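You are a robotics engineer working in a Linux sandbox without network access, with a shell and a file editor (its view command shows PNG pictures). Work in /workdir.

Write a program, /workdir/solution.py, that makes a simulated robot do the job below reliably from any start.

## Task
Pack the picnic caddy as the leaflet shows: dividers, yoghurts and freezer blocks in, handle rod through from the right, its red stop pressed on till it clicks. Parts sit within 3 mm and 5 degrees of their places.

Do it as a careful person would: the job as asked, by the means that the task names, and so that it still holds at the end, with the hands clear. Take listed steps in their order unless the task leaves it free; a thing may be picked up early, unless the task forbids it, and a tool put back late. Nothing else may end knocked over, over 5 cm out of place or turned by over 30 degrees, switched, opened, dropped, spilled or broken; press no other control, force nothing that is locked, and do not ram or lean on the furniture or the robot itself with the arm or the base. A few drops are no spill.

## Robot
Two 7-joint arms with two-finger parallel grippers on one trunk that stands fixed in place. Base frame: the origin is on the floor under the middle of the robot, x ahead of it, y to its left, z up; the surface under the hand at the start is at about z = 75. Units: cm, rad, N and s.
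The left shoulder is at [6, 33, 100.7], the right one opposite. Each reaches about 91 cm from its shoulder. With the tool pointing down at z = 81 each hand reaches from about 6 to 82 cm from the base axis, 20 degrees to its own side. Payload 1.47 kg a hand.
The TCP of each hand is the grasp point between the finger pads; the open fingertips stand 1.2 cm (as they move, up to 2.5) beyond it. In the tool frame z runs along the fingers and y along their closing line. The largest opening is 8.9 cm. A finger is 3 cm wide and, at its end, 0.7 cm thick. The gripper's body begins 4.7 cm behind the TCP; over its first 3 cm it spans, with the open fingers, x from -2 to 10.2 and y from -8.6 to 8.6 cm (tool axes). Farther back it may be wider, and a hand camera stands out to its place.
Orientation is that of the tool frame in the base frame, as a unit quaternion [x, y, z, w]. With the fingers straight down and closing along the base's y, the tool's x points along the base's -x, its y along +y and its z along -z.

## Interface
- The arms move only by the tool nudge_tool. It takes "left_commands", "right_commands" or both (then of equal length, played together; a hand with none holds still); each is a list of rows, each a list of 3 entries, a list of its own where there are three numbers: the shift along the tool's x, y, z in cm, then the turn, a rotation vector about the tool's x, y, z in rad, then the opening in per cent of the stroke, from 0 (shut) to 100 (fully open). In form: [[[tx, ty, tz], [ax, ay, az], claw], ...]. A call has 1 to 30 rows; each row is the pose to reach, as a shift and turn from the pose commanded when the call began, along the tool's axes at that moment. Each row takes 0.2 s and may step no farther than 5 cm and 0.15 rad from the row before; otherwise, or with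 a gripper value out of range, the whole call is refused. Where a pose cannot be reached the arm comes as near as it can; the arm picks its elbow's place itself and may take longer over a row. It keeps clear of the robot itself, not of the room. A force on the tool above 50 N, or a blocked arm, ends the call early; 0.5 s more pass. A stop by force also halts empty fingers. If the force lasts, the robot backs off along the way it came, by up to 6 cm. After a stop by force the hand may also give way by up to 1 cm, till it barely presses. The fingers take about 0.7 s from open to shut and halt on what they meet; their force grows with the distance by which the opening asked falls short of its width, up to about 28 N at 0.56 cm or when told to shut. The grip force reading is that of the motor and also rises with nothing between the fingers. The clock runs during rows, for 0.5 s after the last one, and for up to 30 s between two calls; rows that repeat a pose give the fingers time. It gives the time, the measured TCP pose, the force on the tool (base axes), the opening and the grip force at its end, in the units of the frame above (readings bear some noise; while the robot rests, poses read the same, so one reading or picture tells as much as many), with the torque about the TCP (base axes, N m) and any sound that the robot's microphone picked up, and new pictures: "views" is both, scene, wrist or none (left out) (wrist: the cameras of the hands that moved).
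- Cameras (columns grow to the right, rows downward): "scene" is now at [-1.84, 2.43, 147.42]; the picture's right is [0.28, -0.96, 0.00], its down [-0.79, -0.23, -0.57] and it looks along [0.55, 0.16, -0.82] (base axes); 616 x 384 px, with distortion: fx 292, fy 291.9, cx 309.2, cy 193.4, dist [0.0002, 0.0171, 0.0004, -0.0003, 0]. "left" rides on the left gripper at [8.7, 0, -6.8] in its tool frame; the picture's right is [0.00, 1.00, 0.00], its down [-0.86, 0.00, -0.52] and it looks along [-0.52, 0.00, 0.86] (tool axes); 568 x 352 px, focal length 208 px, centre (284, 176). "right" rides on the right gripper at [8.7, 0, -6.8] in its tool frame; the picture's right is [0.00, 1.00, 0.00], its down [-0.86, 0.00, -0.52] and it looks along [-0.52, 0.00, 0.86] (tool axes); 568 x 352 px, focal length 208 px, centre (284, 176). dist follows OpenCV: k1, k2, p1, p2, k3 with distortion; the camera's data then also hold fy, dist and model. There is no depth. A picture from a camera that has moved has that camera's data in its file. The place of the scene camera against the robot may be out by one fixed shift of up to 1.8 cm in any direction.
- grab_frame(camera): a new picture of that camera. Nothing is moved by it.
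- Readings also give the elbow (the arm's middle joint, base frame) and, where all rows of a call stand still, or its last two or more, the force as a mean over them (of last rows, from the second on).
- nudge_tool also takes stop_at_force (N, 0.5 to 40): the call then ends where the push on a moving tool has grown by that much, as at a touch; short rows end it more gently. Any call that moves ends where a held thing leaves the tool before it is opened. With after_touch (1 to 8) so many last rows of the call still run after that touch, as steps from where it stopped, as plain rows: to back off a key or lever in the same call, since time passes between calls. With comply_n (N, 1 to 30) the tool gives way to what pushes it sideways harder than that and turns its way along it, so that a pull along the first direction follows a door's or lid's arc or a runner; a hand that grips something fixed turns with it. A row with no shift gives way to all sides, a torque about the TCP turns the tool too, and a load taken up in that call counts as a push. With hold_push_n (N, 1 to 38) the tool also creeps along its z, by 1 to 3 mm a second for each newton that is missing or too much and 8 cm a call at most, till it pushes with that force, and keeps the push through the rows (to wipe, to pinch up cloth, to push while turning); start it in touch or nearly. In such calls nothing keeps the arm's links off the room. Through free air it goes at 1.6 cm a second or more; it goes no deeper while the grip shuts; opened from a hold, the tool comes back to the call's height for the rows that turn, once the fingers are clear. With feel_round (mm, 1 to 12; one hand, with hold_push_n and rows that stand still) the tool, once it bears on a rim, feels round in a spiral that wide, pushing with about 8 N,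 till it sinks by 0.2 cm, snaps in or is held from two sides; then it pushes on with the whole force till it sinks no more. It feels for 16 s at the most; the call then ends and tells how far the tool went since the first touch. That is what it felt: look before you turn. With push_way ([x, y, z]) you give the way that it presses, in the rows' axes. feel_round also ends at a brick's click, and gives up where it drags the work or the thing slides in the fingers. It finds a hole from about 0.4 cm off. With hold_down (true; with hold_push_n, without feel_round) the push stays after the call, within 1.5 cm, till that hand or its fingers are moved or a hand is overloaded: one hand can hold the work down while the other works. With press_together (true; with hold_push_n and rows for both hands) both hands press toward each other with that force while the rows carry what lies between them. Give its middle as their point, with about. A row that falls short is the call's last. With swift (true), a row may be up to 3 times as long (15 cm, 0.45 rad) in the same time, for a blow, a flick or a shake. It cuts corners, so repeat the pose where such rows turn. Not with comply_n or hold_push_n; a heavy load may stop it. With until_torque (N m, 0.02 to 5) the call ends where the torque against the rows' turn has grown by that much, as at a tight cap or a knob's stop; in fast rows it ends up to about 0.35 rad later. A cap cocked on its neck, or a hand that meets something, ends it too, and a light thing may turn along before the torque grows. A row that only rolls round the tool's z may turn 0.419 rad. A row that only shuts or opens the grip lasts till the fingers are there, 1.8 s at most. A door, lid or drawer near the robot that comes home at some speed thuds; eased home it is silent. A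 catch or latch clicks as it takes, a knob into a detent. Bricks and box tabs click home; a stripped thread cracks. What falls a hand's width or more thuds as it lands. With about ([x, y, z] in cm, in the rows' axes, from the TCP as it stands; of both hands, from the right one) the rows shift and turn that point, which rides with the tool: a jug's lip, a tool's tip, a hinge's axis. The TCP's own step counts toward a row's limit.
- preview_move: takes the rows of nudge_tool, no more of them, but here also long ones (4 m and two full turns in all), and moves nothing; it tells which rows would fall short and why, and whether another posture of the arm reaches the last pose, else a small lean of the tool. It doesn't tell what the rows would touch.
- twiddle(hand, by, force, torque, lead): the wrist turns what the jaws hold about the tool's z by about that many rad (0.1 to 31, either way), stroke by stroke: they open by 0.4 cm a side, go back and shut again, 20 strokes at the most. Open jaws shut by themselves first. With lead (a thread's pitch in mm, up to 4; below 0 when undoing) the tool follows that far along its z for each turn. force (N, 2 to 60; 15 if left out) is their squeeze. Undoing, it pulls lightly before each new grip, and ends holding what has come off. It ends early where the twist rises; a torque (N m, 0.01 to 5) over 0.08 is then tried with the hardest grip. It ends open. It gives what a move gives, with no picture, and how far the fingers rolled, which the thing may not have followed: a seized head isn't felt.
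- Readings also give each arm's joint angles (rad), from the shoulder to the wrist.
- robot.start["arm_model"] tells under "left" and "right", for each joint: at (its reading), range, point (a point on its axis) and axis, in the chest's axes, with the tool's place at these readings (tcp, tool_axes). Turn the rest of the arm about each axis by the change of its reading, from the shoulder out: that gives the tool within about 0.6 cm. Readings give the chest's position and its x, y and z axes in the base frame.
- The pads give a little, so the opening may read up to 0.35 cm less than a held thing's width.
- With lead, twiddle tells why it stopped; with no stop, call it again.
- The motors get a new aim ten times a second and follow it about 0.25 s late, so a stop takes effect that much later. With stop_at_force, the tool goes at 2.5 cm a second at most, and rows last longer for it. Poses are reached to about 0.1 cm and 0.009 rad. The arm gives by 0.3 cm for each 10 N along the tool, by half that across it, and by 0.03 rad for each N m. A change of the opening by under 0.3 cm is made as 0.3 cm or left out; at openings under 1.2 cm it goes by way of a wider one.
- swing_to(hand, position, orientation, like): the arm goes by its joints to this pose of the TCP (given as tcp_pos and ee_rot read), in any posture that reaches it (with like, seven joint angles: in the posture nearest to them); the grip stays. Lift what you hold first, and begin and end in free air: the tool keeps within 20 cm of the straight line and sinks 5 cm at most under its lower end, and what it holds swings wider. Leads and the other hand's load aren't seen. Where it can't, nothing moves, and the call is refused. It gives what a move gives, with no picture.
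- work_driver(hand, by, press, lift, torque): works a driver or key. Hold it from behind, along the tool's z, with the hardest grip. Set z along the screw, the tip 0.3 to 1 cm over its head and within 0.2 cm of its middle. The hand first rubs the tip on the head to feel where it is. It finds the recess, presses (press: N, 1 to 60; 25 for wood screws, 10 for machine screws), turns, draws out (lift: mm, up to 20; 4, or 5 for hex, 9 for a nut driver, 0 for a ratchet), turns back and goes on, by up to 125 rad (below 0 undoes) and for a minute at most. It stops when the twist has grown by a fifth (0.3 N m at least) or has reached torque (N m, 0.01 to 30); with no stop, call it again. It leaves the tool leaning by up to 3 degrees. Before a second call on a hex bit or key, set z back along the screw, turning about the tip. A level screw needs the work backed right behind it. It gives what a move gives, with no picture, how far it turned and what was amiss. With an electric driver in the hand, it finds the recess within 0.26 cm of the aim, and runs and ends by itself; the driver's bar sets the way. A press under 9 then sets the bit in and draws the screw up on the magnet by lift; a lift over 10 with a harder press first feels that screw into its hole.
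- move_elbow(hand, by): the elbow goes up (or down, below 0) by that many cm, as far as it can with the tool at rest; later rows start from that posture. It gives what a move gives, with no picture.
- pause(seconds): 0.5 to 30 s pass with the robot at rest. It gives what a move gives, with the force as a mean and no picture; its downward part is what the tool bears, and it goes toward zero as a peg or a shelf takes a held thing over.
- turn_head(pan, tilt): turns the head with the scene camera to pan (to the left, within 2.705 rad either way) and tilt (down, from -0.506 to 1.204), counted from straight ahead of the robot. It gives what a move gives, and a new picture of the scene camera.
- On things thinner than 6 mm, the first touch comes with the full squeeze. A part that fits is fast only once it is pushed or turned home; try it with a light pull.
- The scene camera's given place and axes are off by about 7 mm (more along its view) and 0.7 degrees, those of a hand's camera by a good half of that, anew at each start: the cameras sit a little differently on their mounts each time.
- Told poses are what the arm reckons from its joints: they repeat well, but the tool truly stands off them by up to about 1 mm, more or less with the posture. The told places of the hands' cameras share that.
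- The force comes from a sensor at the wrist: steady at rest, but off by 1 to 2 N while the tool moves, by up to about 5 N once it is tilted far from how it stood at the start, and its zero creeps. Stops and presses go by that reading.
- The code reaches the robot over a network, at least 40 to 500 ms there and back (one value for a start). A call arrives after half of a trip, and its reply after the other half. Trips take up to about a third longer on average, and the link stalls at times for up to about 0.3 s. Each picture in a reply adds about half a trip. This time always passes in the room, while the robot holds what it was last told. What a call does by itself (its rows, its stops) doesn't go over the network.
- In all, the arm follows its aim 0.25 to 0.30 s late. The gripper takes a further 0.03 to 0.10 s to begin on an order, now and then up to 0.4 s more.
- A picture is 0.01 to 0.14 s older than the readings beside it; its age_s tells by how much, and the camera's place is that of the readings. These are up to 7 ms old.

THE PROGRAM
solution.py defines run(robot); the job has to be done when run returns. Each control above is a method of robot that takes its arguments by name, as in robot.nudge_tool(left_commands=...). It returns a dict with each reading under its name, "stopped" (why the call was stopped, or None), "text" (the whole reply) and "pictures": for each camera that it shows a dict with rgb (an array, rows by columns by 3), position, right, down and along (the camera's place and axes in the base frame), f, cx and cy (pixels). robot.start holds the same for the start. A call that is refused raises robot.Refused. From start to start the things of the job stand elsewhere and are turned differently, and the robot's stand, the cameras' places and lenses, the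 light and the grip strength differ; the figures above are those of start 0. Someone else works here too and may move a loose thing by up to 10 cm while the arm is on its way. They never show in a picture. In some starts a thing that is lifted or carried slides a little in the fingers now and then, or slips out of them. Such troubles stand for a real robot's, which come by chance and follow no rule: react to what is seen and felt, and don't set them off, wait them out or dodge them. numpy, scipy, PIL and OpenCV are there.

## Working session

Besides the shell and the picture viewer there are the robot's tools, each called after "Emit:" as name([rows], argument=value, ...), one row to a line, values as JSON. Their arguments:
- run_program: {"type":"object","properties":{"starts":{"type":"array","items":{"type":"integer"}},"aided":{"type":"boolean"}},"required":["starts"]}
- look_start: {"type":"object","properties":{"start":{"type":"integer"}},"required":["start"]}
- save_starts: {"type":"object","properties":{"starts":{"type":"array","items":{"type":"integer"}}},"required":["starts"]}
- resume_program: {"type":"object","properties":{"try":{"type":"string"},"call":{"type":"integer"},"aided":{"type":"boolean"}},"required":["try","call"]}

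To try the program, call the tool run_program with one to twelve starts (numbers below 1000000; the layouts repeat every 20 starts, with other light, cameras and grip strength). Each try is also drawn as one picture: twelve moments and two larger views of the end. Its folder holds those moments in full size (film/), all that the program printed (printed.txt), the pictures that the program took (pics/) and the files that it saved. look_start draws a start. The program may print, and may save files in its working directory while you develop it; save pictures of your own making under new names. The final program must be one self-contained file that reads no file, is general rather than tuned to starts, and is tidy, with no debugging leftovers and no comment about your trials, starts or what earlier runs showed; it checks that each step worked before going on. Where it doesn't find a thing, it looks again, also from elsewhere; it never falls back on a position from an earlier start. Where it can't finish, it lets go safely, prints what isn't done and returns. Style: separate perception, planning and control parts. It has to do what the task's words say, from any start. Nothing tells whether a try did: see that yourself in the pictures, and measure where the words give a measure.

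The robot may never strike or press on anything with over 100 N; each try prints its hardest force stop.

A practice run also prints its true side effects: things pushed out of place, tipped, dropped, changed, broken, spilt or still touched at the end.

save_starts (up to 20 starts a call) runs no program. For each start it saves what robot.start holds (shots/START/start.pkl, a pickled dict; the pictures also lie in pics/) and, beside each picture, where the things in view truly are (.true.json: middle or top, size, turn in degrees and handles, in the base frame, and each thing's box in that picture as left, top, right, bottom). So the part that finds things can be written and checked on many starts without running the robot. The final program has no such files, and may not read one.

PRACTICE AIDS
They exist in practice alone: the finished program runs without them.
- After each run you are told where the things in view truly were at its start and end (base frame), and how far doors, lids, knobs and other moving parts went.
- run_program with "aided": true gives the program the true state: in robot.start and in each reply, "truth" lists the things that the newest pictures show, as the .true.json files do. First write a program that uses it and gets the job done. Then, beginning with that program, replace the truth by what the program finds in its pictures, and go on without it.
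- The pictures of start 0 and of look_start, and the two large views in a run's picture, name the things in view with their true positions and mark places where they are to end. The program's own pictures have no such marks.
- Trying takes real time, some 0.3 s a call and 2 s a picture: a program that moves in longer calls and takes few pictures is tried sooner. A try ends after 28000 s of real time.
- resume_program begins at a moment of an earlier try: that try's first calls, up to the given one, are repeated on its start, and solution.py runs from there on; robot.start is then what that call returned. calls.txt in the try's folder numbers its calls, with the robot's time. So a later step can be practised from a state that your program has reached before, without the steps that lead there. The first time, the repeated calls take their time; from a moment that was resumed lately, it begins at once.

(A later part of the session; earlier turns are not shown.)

```bash
cd /workdir && cat src/a_geom.py src/b_kit.py
```

```text
from collections import namedtuple
from functools import lru_cache, partial
from itertools import product

import cv2
import numpy as np
from scipy.linalg import block_diag
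from scipy.ndimage import maximum_filter
from scipy.spatial import ConvexHull
from scipy.spatial.transform import Rotation

# Lengths are in cm and angles in degrees, unless a name or a docstring says otherwise.
# A pose is a 4 x 4 matrix.

# ======================================================================================
# Geometry
# ======================================================================================

X, Y, Z = np.eye(3)


class Trouble(Exception):
    """A step did not work out."""


def unit(v):
    v = np.asarray(v, float)
    return v / np.maximum(np.linalg.norm(v, axis=-1, keepdims=True), 1e-12)


def rotation(vector):
    return Rotation.from_rotvec(np.array(vector, float)).as_matrix()


def rotvec(matrix):
    return Rotation.from_matrix(matrix[:3, :3]).as_rotvec()


def pose(position=(0, 0, 0), matrix=np.eye(3)):
    result = np.eye(4)
    result[:3, :3], result[:3, 3] = matrix[:3, :3], position
    return result


def shift(x=0.0, y=0.0, z=0.0):
    return pose((x, y, z))


def turn(axis, degrees):
    return pose(matrix=rotation(np.radians(degrees) * np.asarray(axis, float)))


def flat(x, y, z, yaw):
    return shift(x, y, z) @ turn(Z, yaw)


def inverse(frame):
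    return pose(-frame[:3, :3].T @ frame[:3, 3], frame[:3, :3].T)


def apply(frame, points):
    return np.asarray(points, float) @ frame[:3, :3].T + frame[:3, 3]


def adjoint(frame):
    """Turns a small shift and turn in a frame's own axes into one in its parent's."""
    axes = frame[:3, :3]
    return np.block([[axes, np.cross(frame[:3, 3], axes.T).T], [np.zeros((3, 3)), axes]])


def moved(frame, offset):
    """The frame shifted along the base's axes."""
    return pose(frame[:3, 3] + offset, frame)


def spun(frame, toward):
    """The frame turned about its z axis till its x axis points toward a direction, as nearly as it can."""
    return frame @ turn(Z, np.degrees(np.arctan2(toward @ frame[:3, 1], toward @ frame[:3, 0])))


def yaw_of(frame):
    return float(np.degrees(np.arctan2(frame[1, 0], frame[0, 0])))


def wrap(angle, period=360.0):
    return (angle + period / 2) % period - period / 2


def angle_between(a, b):
    return float(np.degrees(np.arccos(np.clip(unit(a) @ unit(b), -1, 1))))


def gap(a, b):
    """Distance and angle between two poses."""
    return (float(np.linalg.norm(a[:3, 3] - b[:3, 3])),
            float(np.degrees(np.linalg.norm(rotvec(inverse(a) @ b)))))


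def box(xs, ys, zs):
    return np.array([(x, y, z) for x in xs for y in ys for z in zs], float)


def ring(radius, z, count):
    angles = np.arange(count) * 2 * np.pi / count
    return np.c_[radius * np.cos(angles), radius * np.sin(angles), np.full(count, z)]


def blunt_box(xs, ys, zs, chamfer):
    inner = [np.array(span) + [chamfer, -chamfer] for span in (xs, ys, zs)]
    return np.vstack([box(xs, *inner[1:]), box(inner[0], ys, inner[2]), box(*inner[:2], zs)])


class Solids:
    """A union of convex solids, each given by its corners."""

    def __init__(self, corners):
        self.corners = [np.asarray(c, float) for c in corners]
        hulls = [np.unique(ConvexHull(c).equations.round(5), axis=0) for c in self.corners]
        self.planes = np.tile([0.0, 0, 0, -1], (len(hulls), max(map(len, hulls)), 1))
        for row, hull in zip(self.planes, hulls):
            row[:len(hull)] = hull
        self.normals = self.planes[..., :3].reshape(-1, 3).T.astype('f4')
        self.low, self.high = np.vstack(self.corners).min(0), np.vstack(self.corners).max(0)

    def depth(self, points):
        """Roughly the signed distance of each point from the surface, below 0 inside."""
        heights = (points @ self.normals).reshape(len(points), *self.planes.shape[:2])
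        return (heights + self.planes[..., 3]).max(2).min(1)

    def may_block(self, eye, points):
        """Whether the line from the eye to each point passes through the bounding box."""
        crossings = (np.array([self.low, self.high]) - eye)[:, None] / (points - eye + 1e-9)
        return np.maximum(crossings.min(0).max(1), 0) < np.minimum(crossings.max(0).min(1), 1)

    def blocks(self, eye, points, margin=0.08):
        """Whether the line from the eye to each point passes through a solid."""
        rays = (points - eye).astype('f4')
        rate = (rays @ self.normals).reshape(len(points), *self.planes.shape[:2])
        rate[rate == 0] = 1e-9
        crossing = -(self.planes[..., :3] @ eye + self.planes[..., 3]).astype('f4') / rate
        enter = np.where(rate < 0, crossing, 0).max(2)
        leave = np.where(rate > 0, crossing, 1).min(2)
        length = np.linalg.norm(rays, axis=1)[:, None]
        return ((np.minimum(leave, 1) - np.maximum(enter, 0)) * length > margin).any(1)


class Shape(Solids):
    """Solids together with points along the edges that a camera can see."""

    def __init__(self, corners, spacing=0.4, rims=(), profile=None):
        super().__init__(corners)
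        self.profile, self.spacing = profile, spacing
        found = [] if profile is not None else [self._sharp_edges()]
        for radius, frame in rims:
            circle = ring(radius, 0, max(16, int(2 * np.pi * radius / spacing)))
            found.append((apply(frame, circle), unit(np.cross(Z, circle)) @ frame[:3, :3].T))
        self.points, self.tangents = (np.vstack(part) for part in zip(*found))
        hoops = [ring(radius, z, 8) for a, b in zip(profile or [], (profile or [])[1:])
                 for radius, z in np.linspace(a, b, 2 + int((b[1] - a[1]) / 1.2))[1:-1]]
        self.skeleton = np.vstack([self.points, *self.corners, *hoops])

    def _sharp_edges(self):
        points, tangents = [], []
        for corners in self.corners:
            hull = ConvexHull(corners)
            for face, neighbours in enumerate(hull.neighbors):
                for other in neighbours[neighbours > face]:
                    if hull.equations[face, :3] @ hull.equations[other, :3] < 0.999:
                        a, b = corners[np.intersect1d(hull.simplices[face], hull.simplices[other])]
                        count = max(1, round(np.linalg.norm(b - a) / self.spacing))
                        points.append(a + np.outer((np.arange(count) + 0.5) / count, b - a))
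                        tangents.append(np.tile(unit(b - a), (count, 1)))
        points, tangents = np.vstack(points), np.vstack(tangents)
        across = unit(np.cross(tangents, [0.31, 0.57, 0.76]))
        filled = np.mean([self.depth(points + 0.02 * (c * across + s * np.cross(tangents, across))) < 0
                          for c, s, _ in ring(1, 0, 20)], axis=0)
        return points[filled < 0.42], tangents[filled < 0.42]

    def edges(self, eye):
        """Edge points and their tangents, with the outline of a round shape seen from the eye."""
        points, tangents = [self.points], [self.tangents]
        profile = self.profile or []
        for (r0, z0), (r1, z1) in zip(profile, profile[1:]):
            if z1 - z0 < 0.3:
                continue
            cosine = (r0 + (r1 - r0) / (z1 - z0) * (eye[2] - z0)) / max(np.hypot(*eye[:2]), 1e-6)
            if abs(cosine) >= 1:
                continue
            count = max(1, round((z1 - z0) / self.spacing))
            for side in (-1, 1):
                angle = np.arctan2(eye[1], eye[0]) + side * np.arccos(cosine)
                out = np.array([np.cos(angle), np.sin(angle), 0])
                a, b = r0 * out + z0 * Z, r1 * out + z1 * Z
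                points.append(a + np.outer((np.arange(count) + 0.5) / count, b - a))
                tangents.append(np.tile(unit(b - a), (count, 1)))
        return np.vstack(points), np.vstack(tangents)


def turned_shape(profile, rims, spacing):
    """A shape that is round about its z axis, from (radius, height) pairs."""
    slices = [np.vstack([ring(r0, z0, 16), ring(r1, z1, 16)])
              for (r0, z0), (r1, z1) in zip(profile, profile[1:]) if z1 > z0]
    circles = [(profile[i][0], shift(z=profile[i][1])) for i in rims]
    return Shape(slices, spacing, circles, profile)


# ======================================================================================
# The kit and the gripper
# ======================================================================================
# The caddy's frame lies on the table under its middle: x to the right and y to the back,
# for someone who faces its label. Every part's frame lies in the part's middle.

CADDY_HALF_LENGTH, CADDY_HALF_WIDTH = 12.14, 6.24
GABLE_INSIDE, WALL_INSIDE, LINER = 11.49, 5.75, 0.3
WALL_TOP, FLOOR_TOP = 5.48, 0.7
GROOVE_WIDTH, GROOVES = 0.6, (-5.68, 0.0, 5.68)
HOLE_HEIGHT, HOLE_RADIUS, CADDY_HEIGHT = 14.04, 0.74, 15.8
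DIVIDER_HEIGHT, DIVIDER_THICKNESS = 4.8, 0.5
ROD_TIP, ROD_SHOULDER, ROD_NECK, ROD_END = -13.5, -12.4, 12.1, 13.5
CAP_FOOT, CAP_WIDTH = 3.97, 1.76
TABLE_TOP, TRAY_FLOOR, TRAY_RIM, ROD_CRADLE = 75.0, 0.4, 1.2, 0.48


def caddy_shape():
    half, wide, slot = CADDY_HALF_LENGTH, CADDY_HALF_WIDTH, GROOVE_WIDTH / 2
    ear = [(1.72, 11.0)] + [(1.72 * c, CADDY_HEIGHT - 1.72 * (1 - s)) for c, s, _ in ring(1, 0, 24)[:7]]
    roof = [(wide, 0), (wide, 5.83), (1.7, 12.28)]
    corners = [box((-half, half), (-wide, wide), (0, FLOOR_TOP))]
    holes = []
    stops = [-GABLE_INSIDE - slot, *GROOVES, GABLE_INSIDE + slot]
    for s in (-1, 1):
        faces = (s * GABLE_INSIDE, s * half)
        for outline in (roof, ear):
            corners.append([(x, t * y, z) for x in faces for y, z in outline for t in (-1, 1)])
        holes += [(HOLE_RADIUS, shift(x, 0, HOLE_HEIGHT) @ turn(Y, 90)) for x in faces]
        corners.append(box((-half, half), (s * WALL_INSIDE, s * wide), (0, WALL_TOP)))
        for a, b in zip(stops, stops[1:]):
            corners.append(box((a + slot, b - slot), (s * (WALL_INSIDE - LINER), s * WALL_INSIDE),
                               (0, WALL_TOP)))
        for t in (-1, 1):
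            corners.append(box((s * (GABLE_INSIDE - LINER), s * GABLE_INSIDE),
                               (t * slot, t * WALL_INSIDE), (0, WALL_TOP)))
    return Shape(corners, 0.5, holes)


def divider_shape(length, slots, side):
    """A plate along x, with slots from its middle to its upper (side 1) or lower edge."""
    faces, edge, slot = np.array([-0.5, 0.5]) * DIVIDER_THICKNESS, side * DIVIDER_HEIGHT / 2, 0.29
    stops = [-length / 2 - slot, *slots, length / 2 + slot]
    teeth = [box((a + slot, b - slot), faces, (0, edge)) for a, b in zip(stops, stops[1:])]
    return Shape([box((-length / 2, length / 2), faces, (0, -edge))] + teeth, 0.3)


def tray_shape():
    outline = [(15 - 1.2 * (1 - c), 10.5 - 1.2 * (1 - s)) for c, s, _ in ring(1, 0, 12)[:4]]
    floor = [(i * x, j * y, z) for x, y in outline for i in (-1, 1) for j in (-1, 1) for z in (0, TRAY_FLOOR)]
    rims = [box((-14, 14), (s * 10.1, s * 10.5), (0, TRAY_RIM)) for s in (-1, 1)]
    rims += [box((s * 14.6, s * 15), (-9.5, 9.5), (0, TRAY_RIM)) for s in (-1, 1)]
    return Shape([floor] + rims, 1.0)


def clips_shape():
    """What holds the dividers and the rod on the left tray."""
    clips = [(x, 3.2, 0.65) for x in (-11.1, -3.7, 3.7, 11.1)] + [(x, -1.8, 0.65) for x in (-11.1, -3.7)]
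    clips += [(x, y, half) for x in (-8.4, 8.4) for y, half in ((8.0, 0.65), (-7.2, 1.15))]
    return Shape([box((x - 0.7, x + 0.7), (y - half, y + half), (0, 2.0)) for x, y, half in clips], 0.7)


def yoghurt_shape(*radii):
    return turned_shape(list(zip(radii, (-4.9, -3.65, -1.65, -0.3, 1.5, 3.4, 4.9))), (0, 6), 0.4)


SHAPES = {
    'caddy': caddy_shape(),
    'tray': tray_shape(),
    'clips': clips_shape(),
    'backdrop': Shape([box((-80, 80), (22.0, 26), (0, 18)), box((-80, 80), (25.5, 45), (0, 28))], 20),
    'leeway': Shape([box((-CADDY_HALF_LENGTH - 8, CADDY_HALF_LENGTH + 8), (-10, 10), (0, CADDY_HEIGHT))], 20),
    'short divider': divider_shape(11.4, (0.0,), 1),
    'long divider': divider_shape(22.8, GROOVES, -1),
    'freezer block': Shape([blunt_box((-2.17, 2.17), (-2.17, 2.17), (-4.85, CAP_FOOT), 0.24),
                            np.vstack([ring(CAP_WIDTH / 2, z, 12) for z in (3.9, 4.85)])], 0.45),
    'grape yoghurt': yoghurt_shape(1.69, 1.83, 2.21, 2.16, 2.28, 2.3, 2.35),
    'orange yoghurt': yoghurt_shape(1.7, 1.85, 2.24, 2.18, 2.33, 2.39, 2.36),
    'rod': turned_shape([(0.3, ROD_TIP), (0.41, ROD_TIP + 0.12), (0.41, ROD_SHOULDER), (0.55, ROD_SHOULDER),
                         (0.675, ROD_SHOULDER + 0.13), (0.675, ROD_NECK), (1.125, ROD_NECK),
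                         (1.125, ROD_END - 0.35), (0.8, ROD_END)], (0, 1, 4, 6, 7, 8), 0.3),
    'stop': turned_shape([(1.15, -0.9), (1.15, 0.62), (0.87, 0.9)], (0, 1, 2), 0.2),
}

WIDTHS = {'caddy': 0.8, 'short divider': 0.5, 'long divider': 0.5, 'freezer block': 4.34,
          'grape yoghurt': 4.48, 'orange yoghurt': 4.65, 'rod': 1.35, 'stop': 2.3}
COUNTS = {'orange yoghurt': 3, 'grape yoghurt': 3, 'freezer block': 2, 'long divider': 1, 'short divider': 3,
          'rod': 1, 'stop': 1}


def cell(kind, column, row):
    return shift(5.68 * (column - 2.5), 2.84 * row, FLOOR_TOP - SHAPES[kind].low[2])


def rod_place(tip):
    """The rod's pose in line with the holes, with its tip at this x."""
    return shift(tip - ROD_TIP, 0, HOLE_HEIGHT) @ turn(Y, 90)


def stop_place(short):
    """The stop's pose in line with the threaded rod, this far short of home."""
    return shift(ROD_SHOULDER + 0.04 - 0.9 - short, 0, HOLE_HEIGHT - 0.065) @ turn(Y, -90)


BACK, FRONT = 1, -1
DIVIDERS = ([('short divider', flat(x, 0, FLOOR_TOP + DIVIDER_HEIGHT / 2, 90)) for x in GROOVES]
            + [('long divider', shift(z=FLOOR_TOP + DIVIDER_HEIGHT / 2))])
ITEMS = [(kind, cell(kind, column, row)) for kind, row, columns in (
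    ('freezer block', BACK, (2,)), ('freezer block', FRONT, (3,)),
    ('grape yoghurt', BACK, (1, 3, 4)), ('orange yoghurt', FRONT, (1, 2, 4))) for column in columns]
ROD_HOME, STOP_HOME = rod_place(CADDY_HALF_LENGTH - ROD_NECK + ROD_TIP), stop_place(0)
PLACES = DIVIDERS + ITEMS + [('rod', ROD_HOME), ('stop', STOP_HOME)]

FULL_OPENING = 8.89
PAD_HALF_WIDTH, PAD_THICKNESS, PAD_LENGTH = 1.5, 0.65, 3.8
PAD_MIDDLE = 1.6 * Z
CAMERA_PLACE = np.array([8.7, 0, -6.8])


def fingertip(opening):
    """How far the fingertips stand beyond the TCP; they swing on links."""
    return float(np.sqrt(5.5 ** 2 - (opening / 2 - 0.9) ** 2) - 2.95)


def gripper_corners(opening):
    """The gripper in its tool frame: the two pads first, the camera last."""
    half, tip = opening / 2, fingertip(opening)
    knuckle, knuckle_z = np.interp(opening, (0, 2.5, 5.2, 8.9), (5.1, 5.9, 6.9, 8.3)), -3.7 - 0.35 * opening
    pads, links = [], []
    for s in (-1, 1):
        pads.append(box((-PAD_HALF_WIDTH, PAD_HALF_WIDTH), (s * half, s * (half + PAD_THICKNESS)),
                        (tip - PAD_LENGTH, tip)))
        links.append(box((-0.85, 0.85), (s * (half + 0.3), s * (half + 1.3)), (tip - 4.5, tip - 1.0)))
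        outline = [(half + 0.3, tip - 3.8), (half + 1.7, tip - 3.8), (knuckle, knuckle_z),
                   (4.5, -8.5), (1.5, -8.5), (0.9 + 0.3 * half, -4.7)]
        links.append([(x, s * y, z) for y, z in outline for x in (-1.3, 1.3)])
    body = np.vstack([box((-2.3, 2.9), (-5, 5), (-4.7,)), box((-3.6, 3.6), (-5, 5), (-11, -16))])
    return pads + links + [body, box((-5.5, -2), (-2, 2), (-7.5, -12)), box((6.5, 10.2), (-2, 2), (-6.2, -9.5))]


WRIST = box((-4.5, 4.5), (-4.5, 4.5), (-16, -28))


@lru_cache(None)
def gripper_shape(opening):
    """The gripper with the wrist behind it."""
    return Shape(gripper_corners(opening) + [WRIST], 0.5)


def arm_solids(tool, opening, elbow, with_camera):
    """A gripper and the forearm that leads to it, in the tool frame."""
    forearm = np.vstack([joint + box(*[(-6, 6)] * 3) for joint in (-25 * Z, apply(inverse(tool), elbow))])
    return Solids(gripper_corners(opening)[:None if with_camera else -1] + [WRIST, forearm])
```

```bash
cd /workdir && cat src/f_arms.py src/g_pilot.py
```

```text
# ======================================================================================
# Control: the arms
# ======================================================================================

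class Arms:
    """Moves the hands to poses in the base frame and keeps the latest readings."""

    def __init__(self, robot):
        self.robot, self.state = robot, robot.start
        self.asked = self.openings
        self.clicked = False

    @property
    def tools(self):
        return {hand: pose(self.state[f'{hand}_tcp_pos'], Rotation.from_quat(self.state[f'{hand}_ee_rot']).as_matrix())
                for hand in HANDS}

    @property
    def openings(self):
        return {hand: float(self.state[f'{hand}_opening']) for hand in HANDS}

    @property
    def elbows(self):
        return {hand: np.array(self.state[f'{hand}_elbow'], float) for hand in HANDS}

    def note(self, reply):
        self.state = reply
        self.clicked |= any(word in str(reply.get('heard')) for word in ('snap', 'click'))
        return reply['stopped']

    def rows(self, hand, steps):
        claw = float(np.clip(100 * self.asked[hand] / FULL_OPENING, 0, 100))
        return {f'{hand}_commands': [[step[:3, 3].tolist(), rotvec(step).tolist(), claw] for step in steps]}

    def send(self, hand, steps, **options):
        """One call, with poses relative to the commanded one; tells why it was stopped, if so."""
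        return self.note(self.robot.nudge_tool(**self.rows(hand, steps), **options))

    def advance_both(self, way):
        """Shift both hands by this much along their own x axes, away from their cameras."""
        steps = [shift(x=-part) for part in np.linspace(0, way, 4 + int(abs(way) / 0.3))[1:]]
        return self.note(self.robot.nudge_tool(**self.rows('left', steps), **self.rows('right', steps)))

    def follow(self, hand, poses, **options):
        origin = self.tools[hand]
        poses = line(origin, poses[0], 4.5)[:-1] + poses
        while poses:
            count = 1
            while count < min(30, len(poses)) and gap(origin, poses[count])[1] < 165:
                count += 1
            stopped = self.send(hand, [inverse(origin) @ frame for frame in poses[:count]], **options)
            if stopped:
                return stopped
            origin, poses = poses[count - 1], poses[count:]
        return None

    def go(self, hand, goal, step=2.0):
        """Move in a straight line through free air."""
        self.arrive(hand, goal, self.follow(hand, line(self.tools[hand], goal, step) + [goal]))

    def land(self, hand, goal):
        """Go down to a pose, ready to stop at anything that has been put in the way."""
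        if np.greater(gap(self.tools[hand], goal), (0.3, 1)).any():
            self.arrive(hand, goal, self.follow(hand, line(self.tools[hand], goal, 1.0) + [goal], stop_at_force=10))

    def arrive(self, hand, goal, stopped, slack=1):
        distance, angle = gap(self.tools[hand], goal)
        if stopped or distance > slack or angle > 4 * slack:
            raise Trouble(f'the {hand} hand fell short by {distance:.1f} cm ({stopped or "out of reach"})')

    def feel(self, hand, goal, force, step=0.15):
        """Move in a straight line till the push has grown by the force; tells whether it did."""
        held = self.holds(hand)
        stopped = self.follow(hand, line(self.tools[hand], goal, step), stop_at_force=force)
        if held and not self.holds(hand) or stopped and 'force' not in stopped:
            raise Trouble(f'the {hand} hand was stopped ({stopped})')
        return bool(stopped)

    def holds(self, hand):
        return self.openings[hand] - self.asked[hand] > 0.12

    def grip(self, hand, opening):
        """Ask for an opening; gives the one that the fingers came to."""
        self.asked[hand] = opening
        self.send(hand, [np.eye(4)] * 2)
        return self.openings[hand]

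    def force(self, hand):
        return np.array(self.state[f'{hand}_wrist_force'], float)

    def turning(self, hand, goal):
        """Roughly the change of yaw toward a pose that keeps the last joint within its range."""
        return SIDES[hand] * (posture(hand, goal)[2] - np.degrees(self.state[f'{hand}_joint angles'][6]))

    def limbs(self, hand):
        return limbs(hand, self.tools[hand], self.openings[hand], self.elbows[hand])

    def raise_elbow(self, hand):
        """The elbow strays as the hand moves and turns; bring it back on top, away from the room."""
        wanted, elbow = posture(hand, self.tools[hand])[1], self.elbows[hand]
        if np.linalg.norm(elbow - wanted) > 10 and elbow[2] < wanted[2] - 1:
            self.note(self.robot.move_elbow(hand=hand, by=float(wanted[2] - elbow[2] + 1)))

    def wound_up(self, hand):
        """Whether the shoulder has turned to its end, as it may when the elbow passes over it."""
        return abs(self.state[f'{hand}_joint angles'][0]) > 2.8

    def unwind(self, hand):
        """Turn the shoulder back, with the hand in open air."""
        position, orientation, angles = (self.state[f'{hand}_{key}'] for key in ('tcp_pos', 'ee_rot', 'joint angles'))
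        like = [-float(np.radians(bearing(hand, position))), 0.0, 0.0, *angles[3:]]
        self.note(self.robot.swing_to(hand=hand, position=position, orientation=orientation, like=like))

    def travel(self, hand, poses):
        """Follow a long path through free air, minding the elbow on the way."""
        while poses:
            start = self.tools[hand]
            count = next((i for i, frame in enumerate(poses[:-6]) if gap(start, frame)[1] > 95), len(poses))
            self.arrive(hand, poses[count - 1], self.follow(hand, poses[:count]), 3)
            self.raise_elbow(hand)
            poses = poses[count:]


# ======================================================================================
# Control: moving over the table, looking and handling
# ======================================================================================

class Pilot(Arms):
    """Moves the hands and what they hold over the table, and keeps the table's state up to date."""

    def __init__(self, robot, table):
        super().__init__(robot)
        self.table = table

    def view(self, camera, pictures):
        return View(camera, pictures[camera], self.table.mounts[camera], self.tools, self.openings, self.elbows)

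    def look(self, *cameras):
        return [self.view(camera, self.robot.grab_frame(camera=camera)['pictures']) for camera in cameras]

    def glance(self, pan):
        """Turn the head, and look down at the table."""
        self.note(self.robot.turn_head(pan=pan, tilt=0.96))
        return self.look('scene')

    def extent(self, hand):
        return extent(hand, self.tools, self.openings[hand], self.table.bodies)

    def above(self, hand, goal):
        """The lowest pose over a goal that is clear of everything."""
        return Skyline(self.table.obstacles()).over(goal, self.extent(hand))

    def rise(self, hand):
        goal = self.above(hand, self.tools[hand])
        if gap(goal, self.tools[hand])[0] > 0.3:
            self.go(hand, goal)

    def nearness(self, hand, tool):
        """The cost of a pose for how little room it leaves the other arm."""
        return max(0.0, 5 - gap_between(limbs(hand, tool, self.openings[hand]), self.limbs(OTHER[hand]))) / 3

    def crowded(self, hand, poses):
        """Whether a path would bring the arm too near the other one."""
        gaps = [gap_between(limbs(hand, frame, self.openings[hand]), self.limbs(OTHER[hand]))
                for frame in [self.tools[hand], *poses]]
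        return min(gaps) < min(0.5, gaps[0] - 0.3)

    def route(self, hand, goal):
        """The straightest path to a spot over a pose that keeps clear of the other arm, if there is any.

        If the arm reaches high enough, it also clears a caddy that has been moved since it was last seen.
        """
        table, start, points = self.table, self.tools[hand], self.extent(hand)
        away = unit(((start + goal) / 2 - self.tools[OTHER[hand]])[:3, 3] * [1, 1, 0])
        for leeway in ([Body('leeway', table.caddy.pose)], []):
            skyline = Skyline(table.obstacles() + leeway)
            top = skyline.over(goal, points)
            for bulge in (0, 5, 10) if table.held_by(OTHER[hand]) else (0,):
                poses = flight(start, top, self.turning(hand, goal), points, skyline, bulge * away)
                reached = not leeway or max(stretch(hand, frame) for frame in poses) < LONGEST_STRETCH
                if reached and not self.crowded(hand, poses + line(top, goal, 3)):
                    return poses
            if reached:
                break
        return None

    def cross(self, hand, goal, make_way):
        """Go to a spot over a pose; the other hand makes way if it is free."""
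        poses = self.route(hand, goal)
        for aside in (0, 9, 18):
            if not poses and make_way and not self.table.held_by(OTHER[hand]):
                self.park(OTHER[hand], aside, False)
                poses = self.route(hand, goal)
        if not poses:
            raise Trouble('the arms are in each other\'s way')
        self.travel(hand, poses)
        self.check_hold(hand)

    def fly(self, hand, goal, make_way=True):
        """Go to a pose over the top of everything."""
        if self.wound_up(hand):
            self.cross(hand, parking_pose(self.table, hand, 0), make_way)
            self.unwind(hand)
        self.cross(hand, goal, make_way)
        self.land(hand, goal)
        self.check_hold(hand)

    def park(self, hand, aside=0, make_way=True):
        """Bring a hand up and out to its own side, or by so much farther."""
        goal = parking_pose(self.table, hand, aside)
        if ((goal - self.tools[hand])[:3, 3] * [-(aside > 0), SIDES[hand], 1]).max() > 3:
            self.fly(hand, goal, make_way)

    def watch(self, hand, eye, target):
        """Bring a hand's camera to an eye point and aim it at a target, both in the caddy's frame."""
        options = [(cost + effort(hand, tool, 0) + self.nearness(hand, tool), tool)
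                   for cost, tool in outlooks(*apply(self.table.caddy.pose, [eye, target]))]
        tool = cheapest(options, lambda tool: 0 if self.route(hand, tool) else 0.5)[1]
        if gap(self.tools[hand], tool)[0] > 1.5:
            self.fly(hand, tool)

    def circle(self, hand, first, last, variation=0):
        """Four views in four directions, from over a line of spots; variations look from higher up and askew."""
        stations = list(zip((50, 140, 230, 310), (12, 0, 12, 0), np.linspace(first, last, 4)))
        views = []
        for roll, pitch, (x, y, _) in stations[::1 if self.state[f'{hand}_joint angles'][6] < 0 else -1]:
            spot = (max(x, 42), y, TABLE_TOP + 24 + 6 * (variation % 2))
            yaw = bearing(hand, spot) + SIDES[hand] * (roll + 15 * (variation % 3) * np.sign(180 - roll))
            self.fly(hand, self.above(hand, within_reach(hand, pointing(spot, yaw, pitch))))
            views += self.look(hand)
        return views

    def check_hold(self, hand):
        part = self.table.held_by(hand)
        if part and not self.holds(hand):
            raise Trouble(f'the {part.kind} slipped out of the {hand} hand')

    def squeeze(self, hand, kind, expected):
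        """Grip a part, a yoghurt no harder than it needs; tells whether it is there with about that width."""
        for opening in (expected - np.array([0.33, 0.63, 0.93]) if 'yoghurt' in kind else [0]):
            if self.grip(hand, opening) - opening > 0.17:
                return -0.6 < self.openings[hand] - expected < 0.4
        return False

    def close_on(self, way, out):
        """With the hand open before a part: go round it, from the given side, and grip it.

        Where the fingertips have to go low, they feel for the floor first.
        """
        hand, part, grip, opening = way
        goal, expected = part.at(self.tools) @ grip, width(part.kind, grip)
        self.go(hand, moved(goal, (overreach(way, self.tools, out) + 0.7) * out))
        growth = fingertip(expected) - fingertip(opening)
        low = apply(goal, fingertip(expected) * Z)[2] < floor_under(goal, self.table.trays) + 0.25
        if self.feel(hand, moved(goal, -(growth + 0.5) * low * out), *((4, 0.1) if low else (7, 0.4))):
            if (self.tools[hand] - goal)[:3, 3] @ out > 0.35:
                raise Trouble(f'the fingers met something on their way to the {part.kind}')
            self.go(hand, moved(self.tools[hand], (growth + 0.08) * out))
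        if not self.squeeze(hand, part.kind, expected):
            self.grip(hand, opening)
            raise Trouble(f'the {part.kind} is not between the fingers')
        frame = inverse(self.tools[hand]) @ part.at(self.tools)
        part.pose, part.carrier = moved(frame, -(frame @ grip)[1, 3] * Y), hand

    def pick(self, way, lift=2.5):
        hand, part, grip, opening = way
        out = upward(part.at() @ grip)
        self.rise(hand)
        self.grip(hand, opening)
        self.fly(hand, moved(part.at() @ grip, (overreach(way, self.tools, out) + 1.8) * out))
        self.table.track(self.look(hand), *filter(None, [part.carrier, part]))
        part.origin = part.at()
        try:
            self.close_on(way, out)
        except Trouble:
            part.doubts += 1
            self.table.failed_grips.append(part.origin @ grip)
            raise
        self.go(hand, moved(self.tools[hand], lift * Z), 0.8)
        self.check_hold(hand)

    def take_over(self, part, hand, grip, distance=1.3):
        """Take a part that the other hand holds, after a look from a distance; that hand lets go and draws back."""
        giver, way = part.carrier, Way(hand, part, grip, width(part.kind, grip) + 1.9)
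        goal = part.at(self.tools) @ grip
        self.grip(hand, way.opening)
        self.fly(hand, goal @ shift(z=-overreach(way, self.tools, -goal[:3, 2]) - distance))
        self.table.track(self.look(*HANDS), part)
        self.close_on(way, -goal[:3, 2])
        self.grip(giver, self.openings[giver] + 1.9)
        self.go(giver, self.tools[giver] @ shift(z=-4 if part.kind == 'rod' else -6))

    def let_go(self, part, opening=None, away=None):
        hand, grip = part.carrier, inverse(part.pose)
        way = Way(hand, part, grip, opening or release_opening(part.kind, grip))
        self.table.rest(part, part.at(self.tools))
        self.grip(hand, way.opening)
        self.go(hand, moved(self.tools[hand], (overreach(way, self.tools, Z) + 1.8) * Z if away is None else away), 1.0)

    def holding(self, part, place):
        """The tool pose that has a held part at a pose in the caddy's frame."""
        return self.table.caddy.pose @ place @ inverse(part.pose)

    def located(self, part):
        return inverse(self.table.caddy.pose) @ part.at(self.tools)

    def align(self, part, place, across, tolerance, tries):
        """Bring a held part to a pose in the caddy's frame by eye, minding two of the caddy's axes."""
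        corners = box(*zip(part.shape.low, part.shape.high))
        self.raise_elbow(part.carrier)
        for _ in range(tries):
            self.table.track(self.look(*HANDS), self.table.caddy, part)
            error = np.abs(apply(self.located(part), corners) - apply(place, corners))
            if error[:, across].max() < tolerance and error.max() < 0.3:
                return
            self.go(part.carrier, self.holding(part, place), 1.0)

    def set_down(self, part, frame):
        """Lower a held part onto whatever bears it at a pose in the base frame."""
        hand, goal = part.carrier, frame @ inverse(part.pose)
        self.go(hand, moved(goal, (self.tools[hand][2, 3] - goal[2, 3]) * Z), 1.0)
        early = self.tools[hand][2, 3] > goal[2, 3] + 1.3 and self.feel(hand, moved(goal, 1.0 * Z), 5, 0.5)
        if not early:
            self.feel(hand, moved(goal, -1.0 * Z), 4, 0.12)
        if self.tools[hand][2, 3] - goal[2, 3] > 2.0:
            raise Trouble(f'the {part.kind} met something on its way down')
        part.pose = inverse(self.tools[hand]) @ frame

    def put_down(self, part, frame):
        self.fly(part.carrier, self.above(part.carrier, frame @ inverse(part.pose)))
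        self.set_down(part, frame)
        self.let_go(part)
```

```bash
cd /workdir && cat src/h_job.py
```

```text
# ======================================================================================
# The job
# ======================================================================================

ATTEMPTS = 6
LEVEL, ACROSS_THE_ROD = [0, 1], [1, 2]
GOOD_FIT = 0.65


def succeeds(name, action):
    """Carry out an action; if anything goes wrong, say what."""
    try:
        action()
    except Exception as trouble:
        print(f'{name}: {trouble}')
        return False
    return True


class Job:
    """The leaflet's steps. Each can be taken up again from whatever state the table is in."""

    def __init__(self, robot):
        self.table = Table()
        self.pilot = Pilot(robot, self.table)
        self.vain_looks = 0

    def steps(self):
        """Each step's name, its action, and whether it can be made up for when the packing is checked."""
        return ([('find the kit', self.survey, False), ('turn the label to the front', self.square_caddy, False)]
                + [(f'put in the {kind}', partial(self.put_divider, kind, place), False) for kind, place in DIVIDERS]
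                + [(f'put in the {kind}', partial(self.put_item, kind, place), True) for kind, place in ITEMS]
                + [('put in all yoghurts and freezer blocks', self.inspect, False),
                   ('thread the rod', self.put_rod, False), ('press the stop on', self.put_stop, False)])

    def do(self):
        """Take the steps in order; gives the names of those that aren't done."""
        steps = self.steps()
        while steps and (self.attempt(*steps[0][:2]) or steps[0][2]):
            steps.pop(0)
        self.finish()
        askew = [kind for kind, place in ITEMS if self.table.seated(kind, place, 4) and not self.table.seated(kind, place, 1)]
        return [name for name, _, _ in steps] + [f'centre the {kind}' for kind in askew]

    def attempt(self, name, step):
        for _ in range(ATTEMPTS):
            if succeeds(name, step):
                return True
            succeeds('recover', self.recover)
        return False

    def survey(self):
        pilot, table = self.pilot, self.table
        views = pilot.look('scene', *HANDS)
        for view in views:
            balance_white(view)
        for pan in (0.6, -0.6, 0.1) if self.vain_looks else ():
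            views += pilot.glance(pan)
        self.vain_looks += 1
        table.sketch(views)
        views = []
        for hand, tray, shares in (('right', 1, (0.0, 0.3)), ('left', 0, (0.15, 0.65))):
            spot = table.trays[tray].pose[:3, 3]
            spots = [spot + share * (table.caddy.pose[:3, 3] - spot) for share in shares]
            views += pilot.circle(hand, *spots, self.vain_looks - 1)
            pilot.park(hand)
        table.calibrate(views, *pilot.look('scene'))
        self.vain_looks = 0

    def recover(self):
        """After trouble: see what the hands still hold, raise them, and find whatever has moved."""
        pilot, table = self.pilot, self.table
        if not table.known:
            return
        for hand in HANDS:
            part = table.held_by(hand)
            if part is table.caddy:
                self.drop_off(hand)
            elif part and not pilot.holds(hand):
                table.forget(part, pilot.tools)
                pilot.grip(hand, release_opening(part.kind, inverse(part.pose)))
        for hand in HANDS:
            part = table.held_by(hand)
            pilot.raise_elbow(hand)
            if not self.threaded(part):
                pilot.rise(hand)
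                if part and part.doubts > 1:
                    self.put_back(hand)
                    table.forget(part, None)
        table.review(pilot.look('scene', *HANDS))
        if not any(map(table.held_by, HANDS)):
            self.search()

    def threaded(self, part):
        """Whether a part is the rod, and sticks in the right gable."""
        if not part or part.kind != 'rod':
            return False
        hole = apply(inverse(self.pilot.located(part)), (GABLE_INSIDE + 0.3, 0, HOLE_HEIGHT))
        return np.hypot(*hole[:2]) < 0.8 and ROD_TIP - 0.3 < hole[2] < ROD_END

    def search(self):
        """Look for missing parts: first where they were last seen, then all over the table."""
        pilot, table = self.pilot, self.table
        spots = table.clues + [body.pose[:3, 3] for body in (table.caddy, *table.trays) if self.vain_looks < 3]
        table.clues = []
        for spot in spots:
            if table.missing():
                hand = nearer_hand(spot)
                views = pilot.circle(hand, spot, spot, self.vain_looks)
                table.review(views)
                table.add_missing(views, fallen=True)
        table.clues = table.clues if table.missing() else []
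        self.vain_looks = self.vain_looks + 1 if table.missing() else 0

    def square_caddy(self):
        pilot, table, caddy = self.pilot, self.table, self.table.caddy
        if stands_square(table):
            return
        goal = square_place(table)
        cost, way, poses = plan_turn(table, goal, 2.8)
        if cost > 2 * TOO_HARD:
            raise Trouble('no hand can turn the caddy')
        self.put_back(way.hand)
        pilot.park(OTHER[way.hand])
        pilot.pick(way, 2.8)
        pilot.travel(way.hand, thinned([pilot.tools[way.hand]] + [frame @ way.grip for frame in poses], 2.0))
        pilot.set_down(caddy, goal)
        table.rest(caddy, goal)
        pilot.grip(way.hand, way.opening)
        pilot.rise(way.hand)
        views = pilot.look(way.hand, 'scene')
        table.track(views, caddy)
        table.read_label(views)
        if not stands_square(table):
            raise Trouble('the caddy does not face the front')

    def spare(self, kind):
        if not self.table.spare(kind):
            self.search()
        if not self.table.spare(kind):
            raise Trouble(f'no {kind} was found')
        return self.table.spare(kind)

    def in_hand(self, kind):
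        """The part of a kind that is held already, if any; anything else is put back."""
        for hand in HANDS:
            part = self.table.held_by(hand)
            if part and part.kind != kind:
                self.put_back(hand)
        return next(filter(holder, self.table.of_kind(kind)), None)

    def take(self, cost, way, what, lift=2.5):
        if cost > 2 * TOO_HARD:
            raise Trouble(f'there is no way to take the {what}')
        if 'divider' not in what and what != 'stop':
            self.pilot.park(OTHER[way.hand])
        self.pilot.pick(way, lift)
        return way.part

    def fetch(self, kind, place):
        """Get a part by its top into a hand that reaches its place; gives the part, and its pose in that place."""
        table, part = self.table, self.in_hand(kind)
        if not part:
            cost, way = plan_fetch(table, self.spare(kind), place)
            if cost > TOO_HARD and 'divider' not in kind and way and stands(way.part.at()):
                self.set_aside(self.take(*plan_lift(table, [way.part], any_grips(kind)), kind))
                cost, way = plan_fetch(table, [way.part], place)
            part = self.take(cost, way, kind)
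        if part.pose[2, 2] > -0.7:
            self.hand_over(part, place)
        return part, plan_delivery(table, part.carrier, part, place, inverse(part.pose))[1]

    def hand_over(self, part, place):
        """Pass a part that is held by its side to the other hand, which takes it by its top."""
        pilot, giver = self.pilot, part.carrier
        cost, frame, grip = plan_handover(self.table, part, place)
        if cost > TOO_HARD:
            self.set_aside(part)
            self.table.forget(part, None)
            raise Trouble(f'the {part.kind} has to be taken anew')
        pilot.park(OTHER[giver])
        pilot.fly(giver, pilot.above(giver, frame @ inverse(part.pose)))
        pilot.take_over(part, OTHER[giver], grip, 3.5)
        pilot.park(giver)

    def set_aside(self, part):
        cost, frame = plan_setting_aside(self.table, part)
        self.pilot.put_down(part, frame if cost < 2 * TOO_HARD else part.origin)

    def put_divider(self, kind, place):
        pilot, table = self.pilot, self.table
        if table.seated(kind, place, 1):
            return
        if not table.packed():
            self.square_caddy()
        part, place = self.fetch(kind, place)
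        hand, hover = part.carrier, shift(z=WALL_TOP - FLOOR_TOP + 0.35) @ place
        pilot.fly(hand, pilot.above(hand, pilot.holding(part, place @ turn(Z, 18 * (kind == 'long divider')))))
        x = place[0, 3] + 2.0 * SIDES[hand] * (kind == 'long divider')
        pilot.watch(OTHER[hand], (x + 19 * SIDES[hand], -19, 25), (x, 0, 6))
        table.track(pilot.look(*HANDS), table.caddy, part)
        # The long divider only just fits between the gables: it goes down askew and is turned square below.
        near = shift(z=0.9) @ hover @ turn(Z, 18 * (kind == 'long divider'))
        if pilot.feel(hand, pilot.holding(part, near), 6, 0.5):
            raise Trouble('it met something over the caddy')
        if kind == 'long divider':
            pilot.align(part, near, LEVEL, 0.15, 1)
            pilot.feel(hand, pilot.holding(part, hover), 6, 0.5)
        if not any(self.slide_in(part, hover @ change, place) for change in probing(kind)[:15]):
            part.doubts += 2
            raise Trouble('it does not go into its grooves')
        part.pose = inverse(pilot.tools[hand]) @ table.caddy.pose @ place
        pilot.let_go(part)
        table.track(pilot.look(*HANDS), table.caddy, part)

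    def slide_in(self, part, aim, place):
        """Lower a divider from a pose over its grooves; if it meets something, raise it again and tell so."""
        pilot, hand = self.pilot, part.carrier
        pilot.align(part, aim, LEVEL, 0.05, 3)
        top, floor = pilot.tools[hand], pilot.holding(part, place)[2, 3]
        bottom = moved(top, (floor - 0.4 - top[2, 3]) * Z)
        if not pilot.feel(hand, moved(top, -0.95 * Z), 3, 0.08):
            pilot.feel(hand, bottom, 5, 0.17)
        if 0.3 < pilot.tools[hand][2, 3] - floor < 2.0:
            pilot.feel(hand, bottom, 12, 0.12)
        if pilot.tools[hand][2, 3] - floor < 0.3:
            return True
        pilot.go(hand, top, 0.5)
        return False

    def put_item(self, kind, place):
        pilot, table = self.pilot, self.table
        if not table.seated(kind, place, 4):
            part, place = self.fetch(kind, place)
            hand, before = part.carrier, part.pose
            pilot.fly(hand, pilot.above(hand, pilot.holding(part, place)))
            if table.confirm(pilot.look(hand), table.caddy, part) or slide(part, before) > 0.3:
                pilot.watch(OTHER[hand], place[:3, 3] + (19 * SIDES[hand], -19, 22), place[:3, 3] + 11 * Z)
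                table.track(pilot.look(*HANDS), table.caddy, part)
            # Unless it has clearly slid, it was seen better before it was gripped.
            if slide(part, before) < 0.35:
                part.pose = before
            else:
                pilot.go(hand, pilot.above(hand, pilot.holding(part, place)))
            self.stand_in(part, place)
        while self.correct(kind, place):
            pass
        if not table.seated(kind, place, 4):
            raise Trouble('it does not stand in its compartment')

    def correct(self, kind, place):
        """Lift an item that is a little off its place and set it down again, a few times at most; tells if so."""
        table, part = self.table, self.table.seated(kind, place, 4)
        if not part or part.corrections > 2 or table.seated(kind, place, GOOD_FIT):
            return False
        part.corrections += 1
        place = min((place @ turn(Z, yaw) for yaw in spins(kind)), key=lambda option: gap(option, part.pose)[1])
        cost, way = plan_pick(table, [part], [table.caddy.pose @ place])
        if cost < TOO_HARD:
            self.stand_in(self.take(cost, way, kind, 0.6), place)
        return cost < TOO_HARD

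    def stand_in(self, part, place):
        pilot, hand = self.pilot, part.carrier
        pilot.set_down(part, self.table.caddy.pose @ place)
        pilot.let_go(part)
        self.table.track(pilot.look(hand), self.table.caddy, part)

    def inspect(self):
        """Look at the packed caddy from all sides, and put right whatever is off its place."""
        pilot, table = self.pilot, self.table
        middle = table.caddy.pose[:3, 3]
        hand = nearer_hand(middle)
        for limit in (GOOD_FIT, GOOD_FIT, 1):
            pilot.park(OTHER[hand])
            table.review(pilot.circle(hand, middle, middle), from_above=True)
            if all(table.seated(kind, place, limit) for kind, place in ITEMS):
                return
            for kind, place in ITEMS:
                self.put_item(kind, place)

    def put_rod(self):
        """The right hand starts the rod; the left takes it on between the gables and brings it home."""
        pilot, table, caddy = self.pilot, self.table, self.table.caddy
        if table.seated('rod', ROD_HOME, 1.3):
            return
        rod = self.in_hand('rod') or (table.of_kind('rod') or self.spare('rod'))[0]
        if self.threaded(rod) and not holder(rod):
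            choices = {'left': rod_grips('left', (ROD_TIP + 4.5, -6.5)), 'right': rod_grips('right', (5.5, 8, 10.3))}
            self.take(*plan_lift(table, [rod], choices), 'rod', 0)
        if not self.threaded(rod):
            self.fetch_rod(rod)
            pilot.fly('right', pilot.holding(rod, rod_place(CADDY_HALF_LENGTH + 3)))
            pilot.watch('left', (11, -18, 28), (15, 0, 13))
            self.thread(rod, CADDY_HALF_LENGTH, CADDY_HALF_LENGTH - 3)
        if rod.carrier == 'right':
            pilot.align(rod, rod_place(self.tip(rod)), ACROSS_THE_ROD, 0.15, 1)
            onward = rod_place(CADDY_HALF_LENGTH + 2.7 + ROD_TIP - inverse(rod.pose)[2, 3])
            grip = rod_grip('left', ROD_TIP + 4.5)
            pilot.fly('left', pilot.above('left', caddy.pose @ shift(-4, 0, 4) @ onward @ grip))
            pilot.feel('right', pilot.holding(rod, onward), 9, 0.5)
            pilot.take_over(rod, 'left', grip)
        pilot.watch('right', (12, -21, 24), (-5, 0, 12))
        self.thread(rod, -GABLE_INSIDE, ROD_HOME[0, 3] + ROD_TIP - 0.5)
        pilot.let_go(rod, WIDTHS['rod'] + 1.5)
        table.track(pilot.look(*HANDS), caddy, rod)
        if not table.seated('rod', ROD_HOME, 1.3):
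            raise Trouble('it is not all the way in')

    def fetch_rod(self, rod):
        """Get the rod into the right hand, by way of the left one if need be."""
        pilot, table = self.pilot, self.table
        if not holder(rod):
            choices = {'right': rod_grips('right', (5.5, 7.5, 10, 4)), 'left': rod_grips('left', (-4.5, -6.5, -9, -3))}
            choices['left'] = [(cost + 0.3, grip) for cost, grip in choices['left']]
            self.take(*plan_lift(table, [rod], choices), 'rod')
        if rod.carrier == 'left':
            meeting = pose(meeting_point(table), table.caddy.pose @ turn(Y, 90))
            pilot.fly('left', pilot.above('left', meeting @ inverse(rod.pose)))
            pilot.take_over(rod, 'right', rod_grip('right', ROD_NECK - 1.8))

    def tip(self, rod):
        return apply(self.pilot.located(rod), ROD_TIP * Z)[0]

    def thread(self, rod, face, end):
        """Bring the rod's tip through the hole in a gable's face, toward an end; both are given by their x."""
        pilot, hand = self.pilot, rod.carrier
        for _ in range(4):
            pilot.align(rod, rod_place(face + 0.6), ACROSS_THE_ROD, 0.1, 4)
            pilot.feel(hand, pilot.holding(rod, rod_place(end)), 5, 0.17)
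            if self.tip(rod) < end + 0.9:
                return
            pilot.go(hand, pilot.holding(rod, rod_place(face + 0.6)), 0.5)
        raise Trouble('its tip does not go through the hole')

    def put_stop(self):
        """The left hand sets the stop on the rod's tip and presses it on; the right backs the rod."""
        pilot, table = self.pilot, self.table
        stop = table.seated('stop', STOP_HOME, 4) or self.fetch_stop()
        if holder(stop):
            pilot.fly('left', pilot.holding(stop, stop_place(4)))
            pilot.watch('right', (-3, -20, 23), (-14, 0, 13))
            pilot.align(stop, stop_place(2.5), ACROSS_THE_ROD, 0.1, 3)
        self.bear_on('right', table.of_kind('rod')[0].pose[0, 3] + ROD_END)
        if holder(stop):
            self.start_stop(stop)
        self.bear_on('left', stop.shape.high[2] - stop.pose[0, 3])
        self.press()

    def fetch_stop(self):
        stop = self.in_hand('stop')
        if not stop:
            stop = self.take(*plan_lift(self.table, self.spare('stop'), {'left': stop_grips()}), 'stop')
            stop.pose = spun(stop.pose, -Z)
        return stop

    def start_stop(self, stop):
        """Slide the stop over the rod's tip, up to its catch, and leave it there."""
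        pilot = self.pilot
        for _ in range(4):
            pilot.align(stop, stop_place(1.6), ACROSS_THE_ROD, 0.06, 3)
            met = pilot.feel('left', pilot.holding(stop, stop_place(-1.2)), 6, 0.12)
            if met and pilot.located(stop)[0, 3] > STOP_HOME[0, 3] - 0.45:
                pilot.let_go(stop, WIDTHS['stop'] + 1.5, -4 * self.table.caddy.pose[:3, 0] + 2 * Z)
                stop.pose = STOP_HOME
                return
            pilot.go('left', pilot.holding(stop, stop_place(1.6)), 0.5)
        raise Trouble('it does not go onto the rod')

    def bear_on(self, hand, distance):
        """Set the side of the shut fingers against the end of the handle that is this far from the middle."""
        pilot, side = self.pilot, -SIDES[hand]
        touch = self.table.caddy.pose @ pointing((side * (distance + PAD_HALF_WIDTH), 0, HOLE_HEIGHT + 1.0), 90 + 90 * side)
        pilot.grip(hand, 0)
        pilot.fly(hand, touch @ shift(1.5))
        if not pilot.feel(hand, touch @ shift(-0.8), 2.5, 0.1):
            raise Trouble(f'the {hand} hand does not meet the end of the handle')

    def press(self):
        """Press stop and rod together between the hands till the stop clicks."""
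        pilot, way = self.pilot, 0.0
        pilot.clicked = False
        while not pilot.clicked and way < 3.5 and max(np.linalg.norm(pilot.force(hand)) for hand in HANDS) < 41:
            if pilot.advance_both(0.15):
                way = 0.0
                break
            way += 0.15
        pilot.advance_both(-way - 1.2)
        if not pilot.clicked:
            raise Trouble('it did not click')

    def finish(self):
        """Put down whatever is still held, and take the hands away."""
        for action, hand in product((self.put_back, self.drop_off, self.withdraw), HANDS):
            succeeds('clear up', partial(action, hand))

    def put_back(self, hand):
        pilot, part = self.pilot, self.table.held_by(hand)
        if part and pilot.holds(hand) and not self.threaded(part):
            pilot.put_down(part, part.origin)

    def drop_off(self, hand):
        """Lower what could not be put back till something bears it, and let go."""
        pilot, part = self.pilot, self.table.held_by(hand)
        if part:
            if pilot.holds(hand):
                pilot.feel(hand, moved(pilot.tools[hand], (TABLE_TOP - pilot.tools[hand][2, 3]) * Z), 4, 0.3)
            pilot.let_go(part)

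    def withdraw(self, hand):
        if self.table.caddy and not self.table.held_by(hand):
            self.pilot.park(hand)


def run(robot):
    undone = Job(robot).do()
    print('Not done: ' + '; '.join(undone) if undone else 'The caddy is packed.')
```

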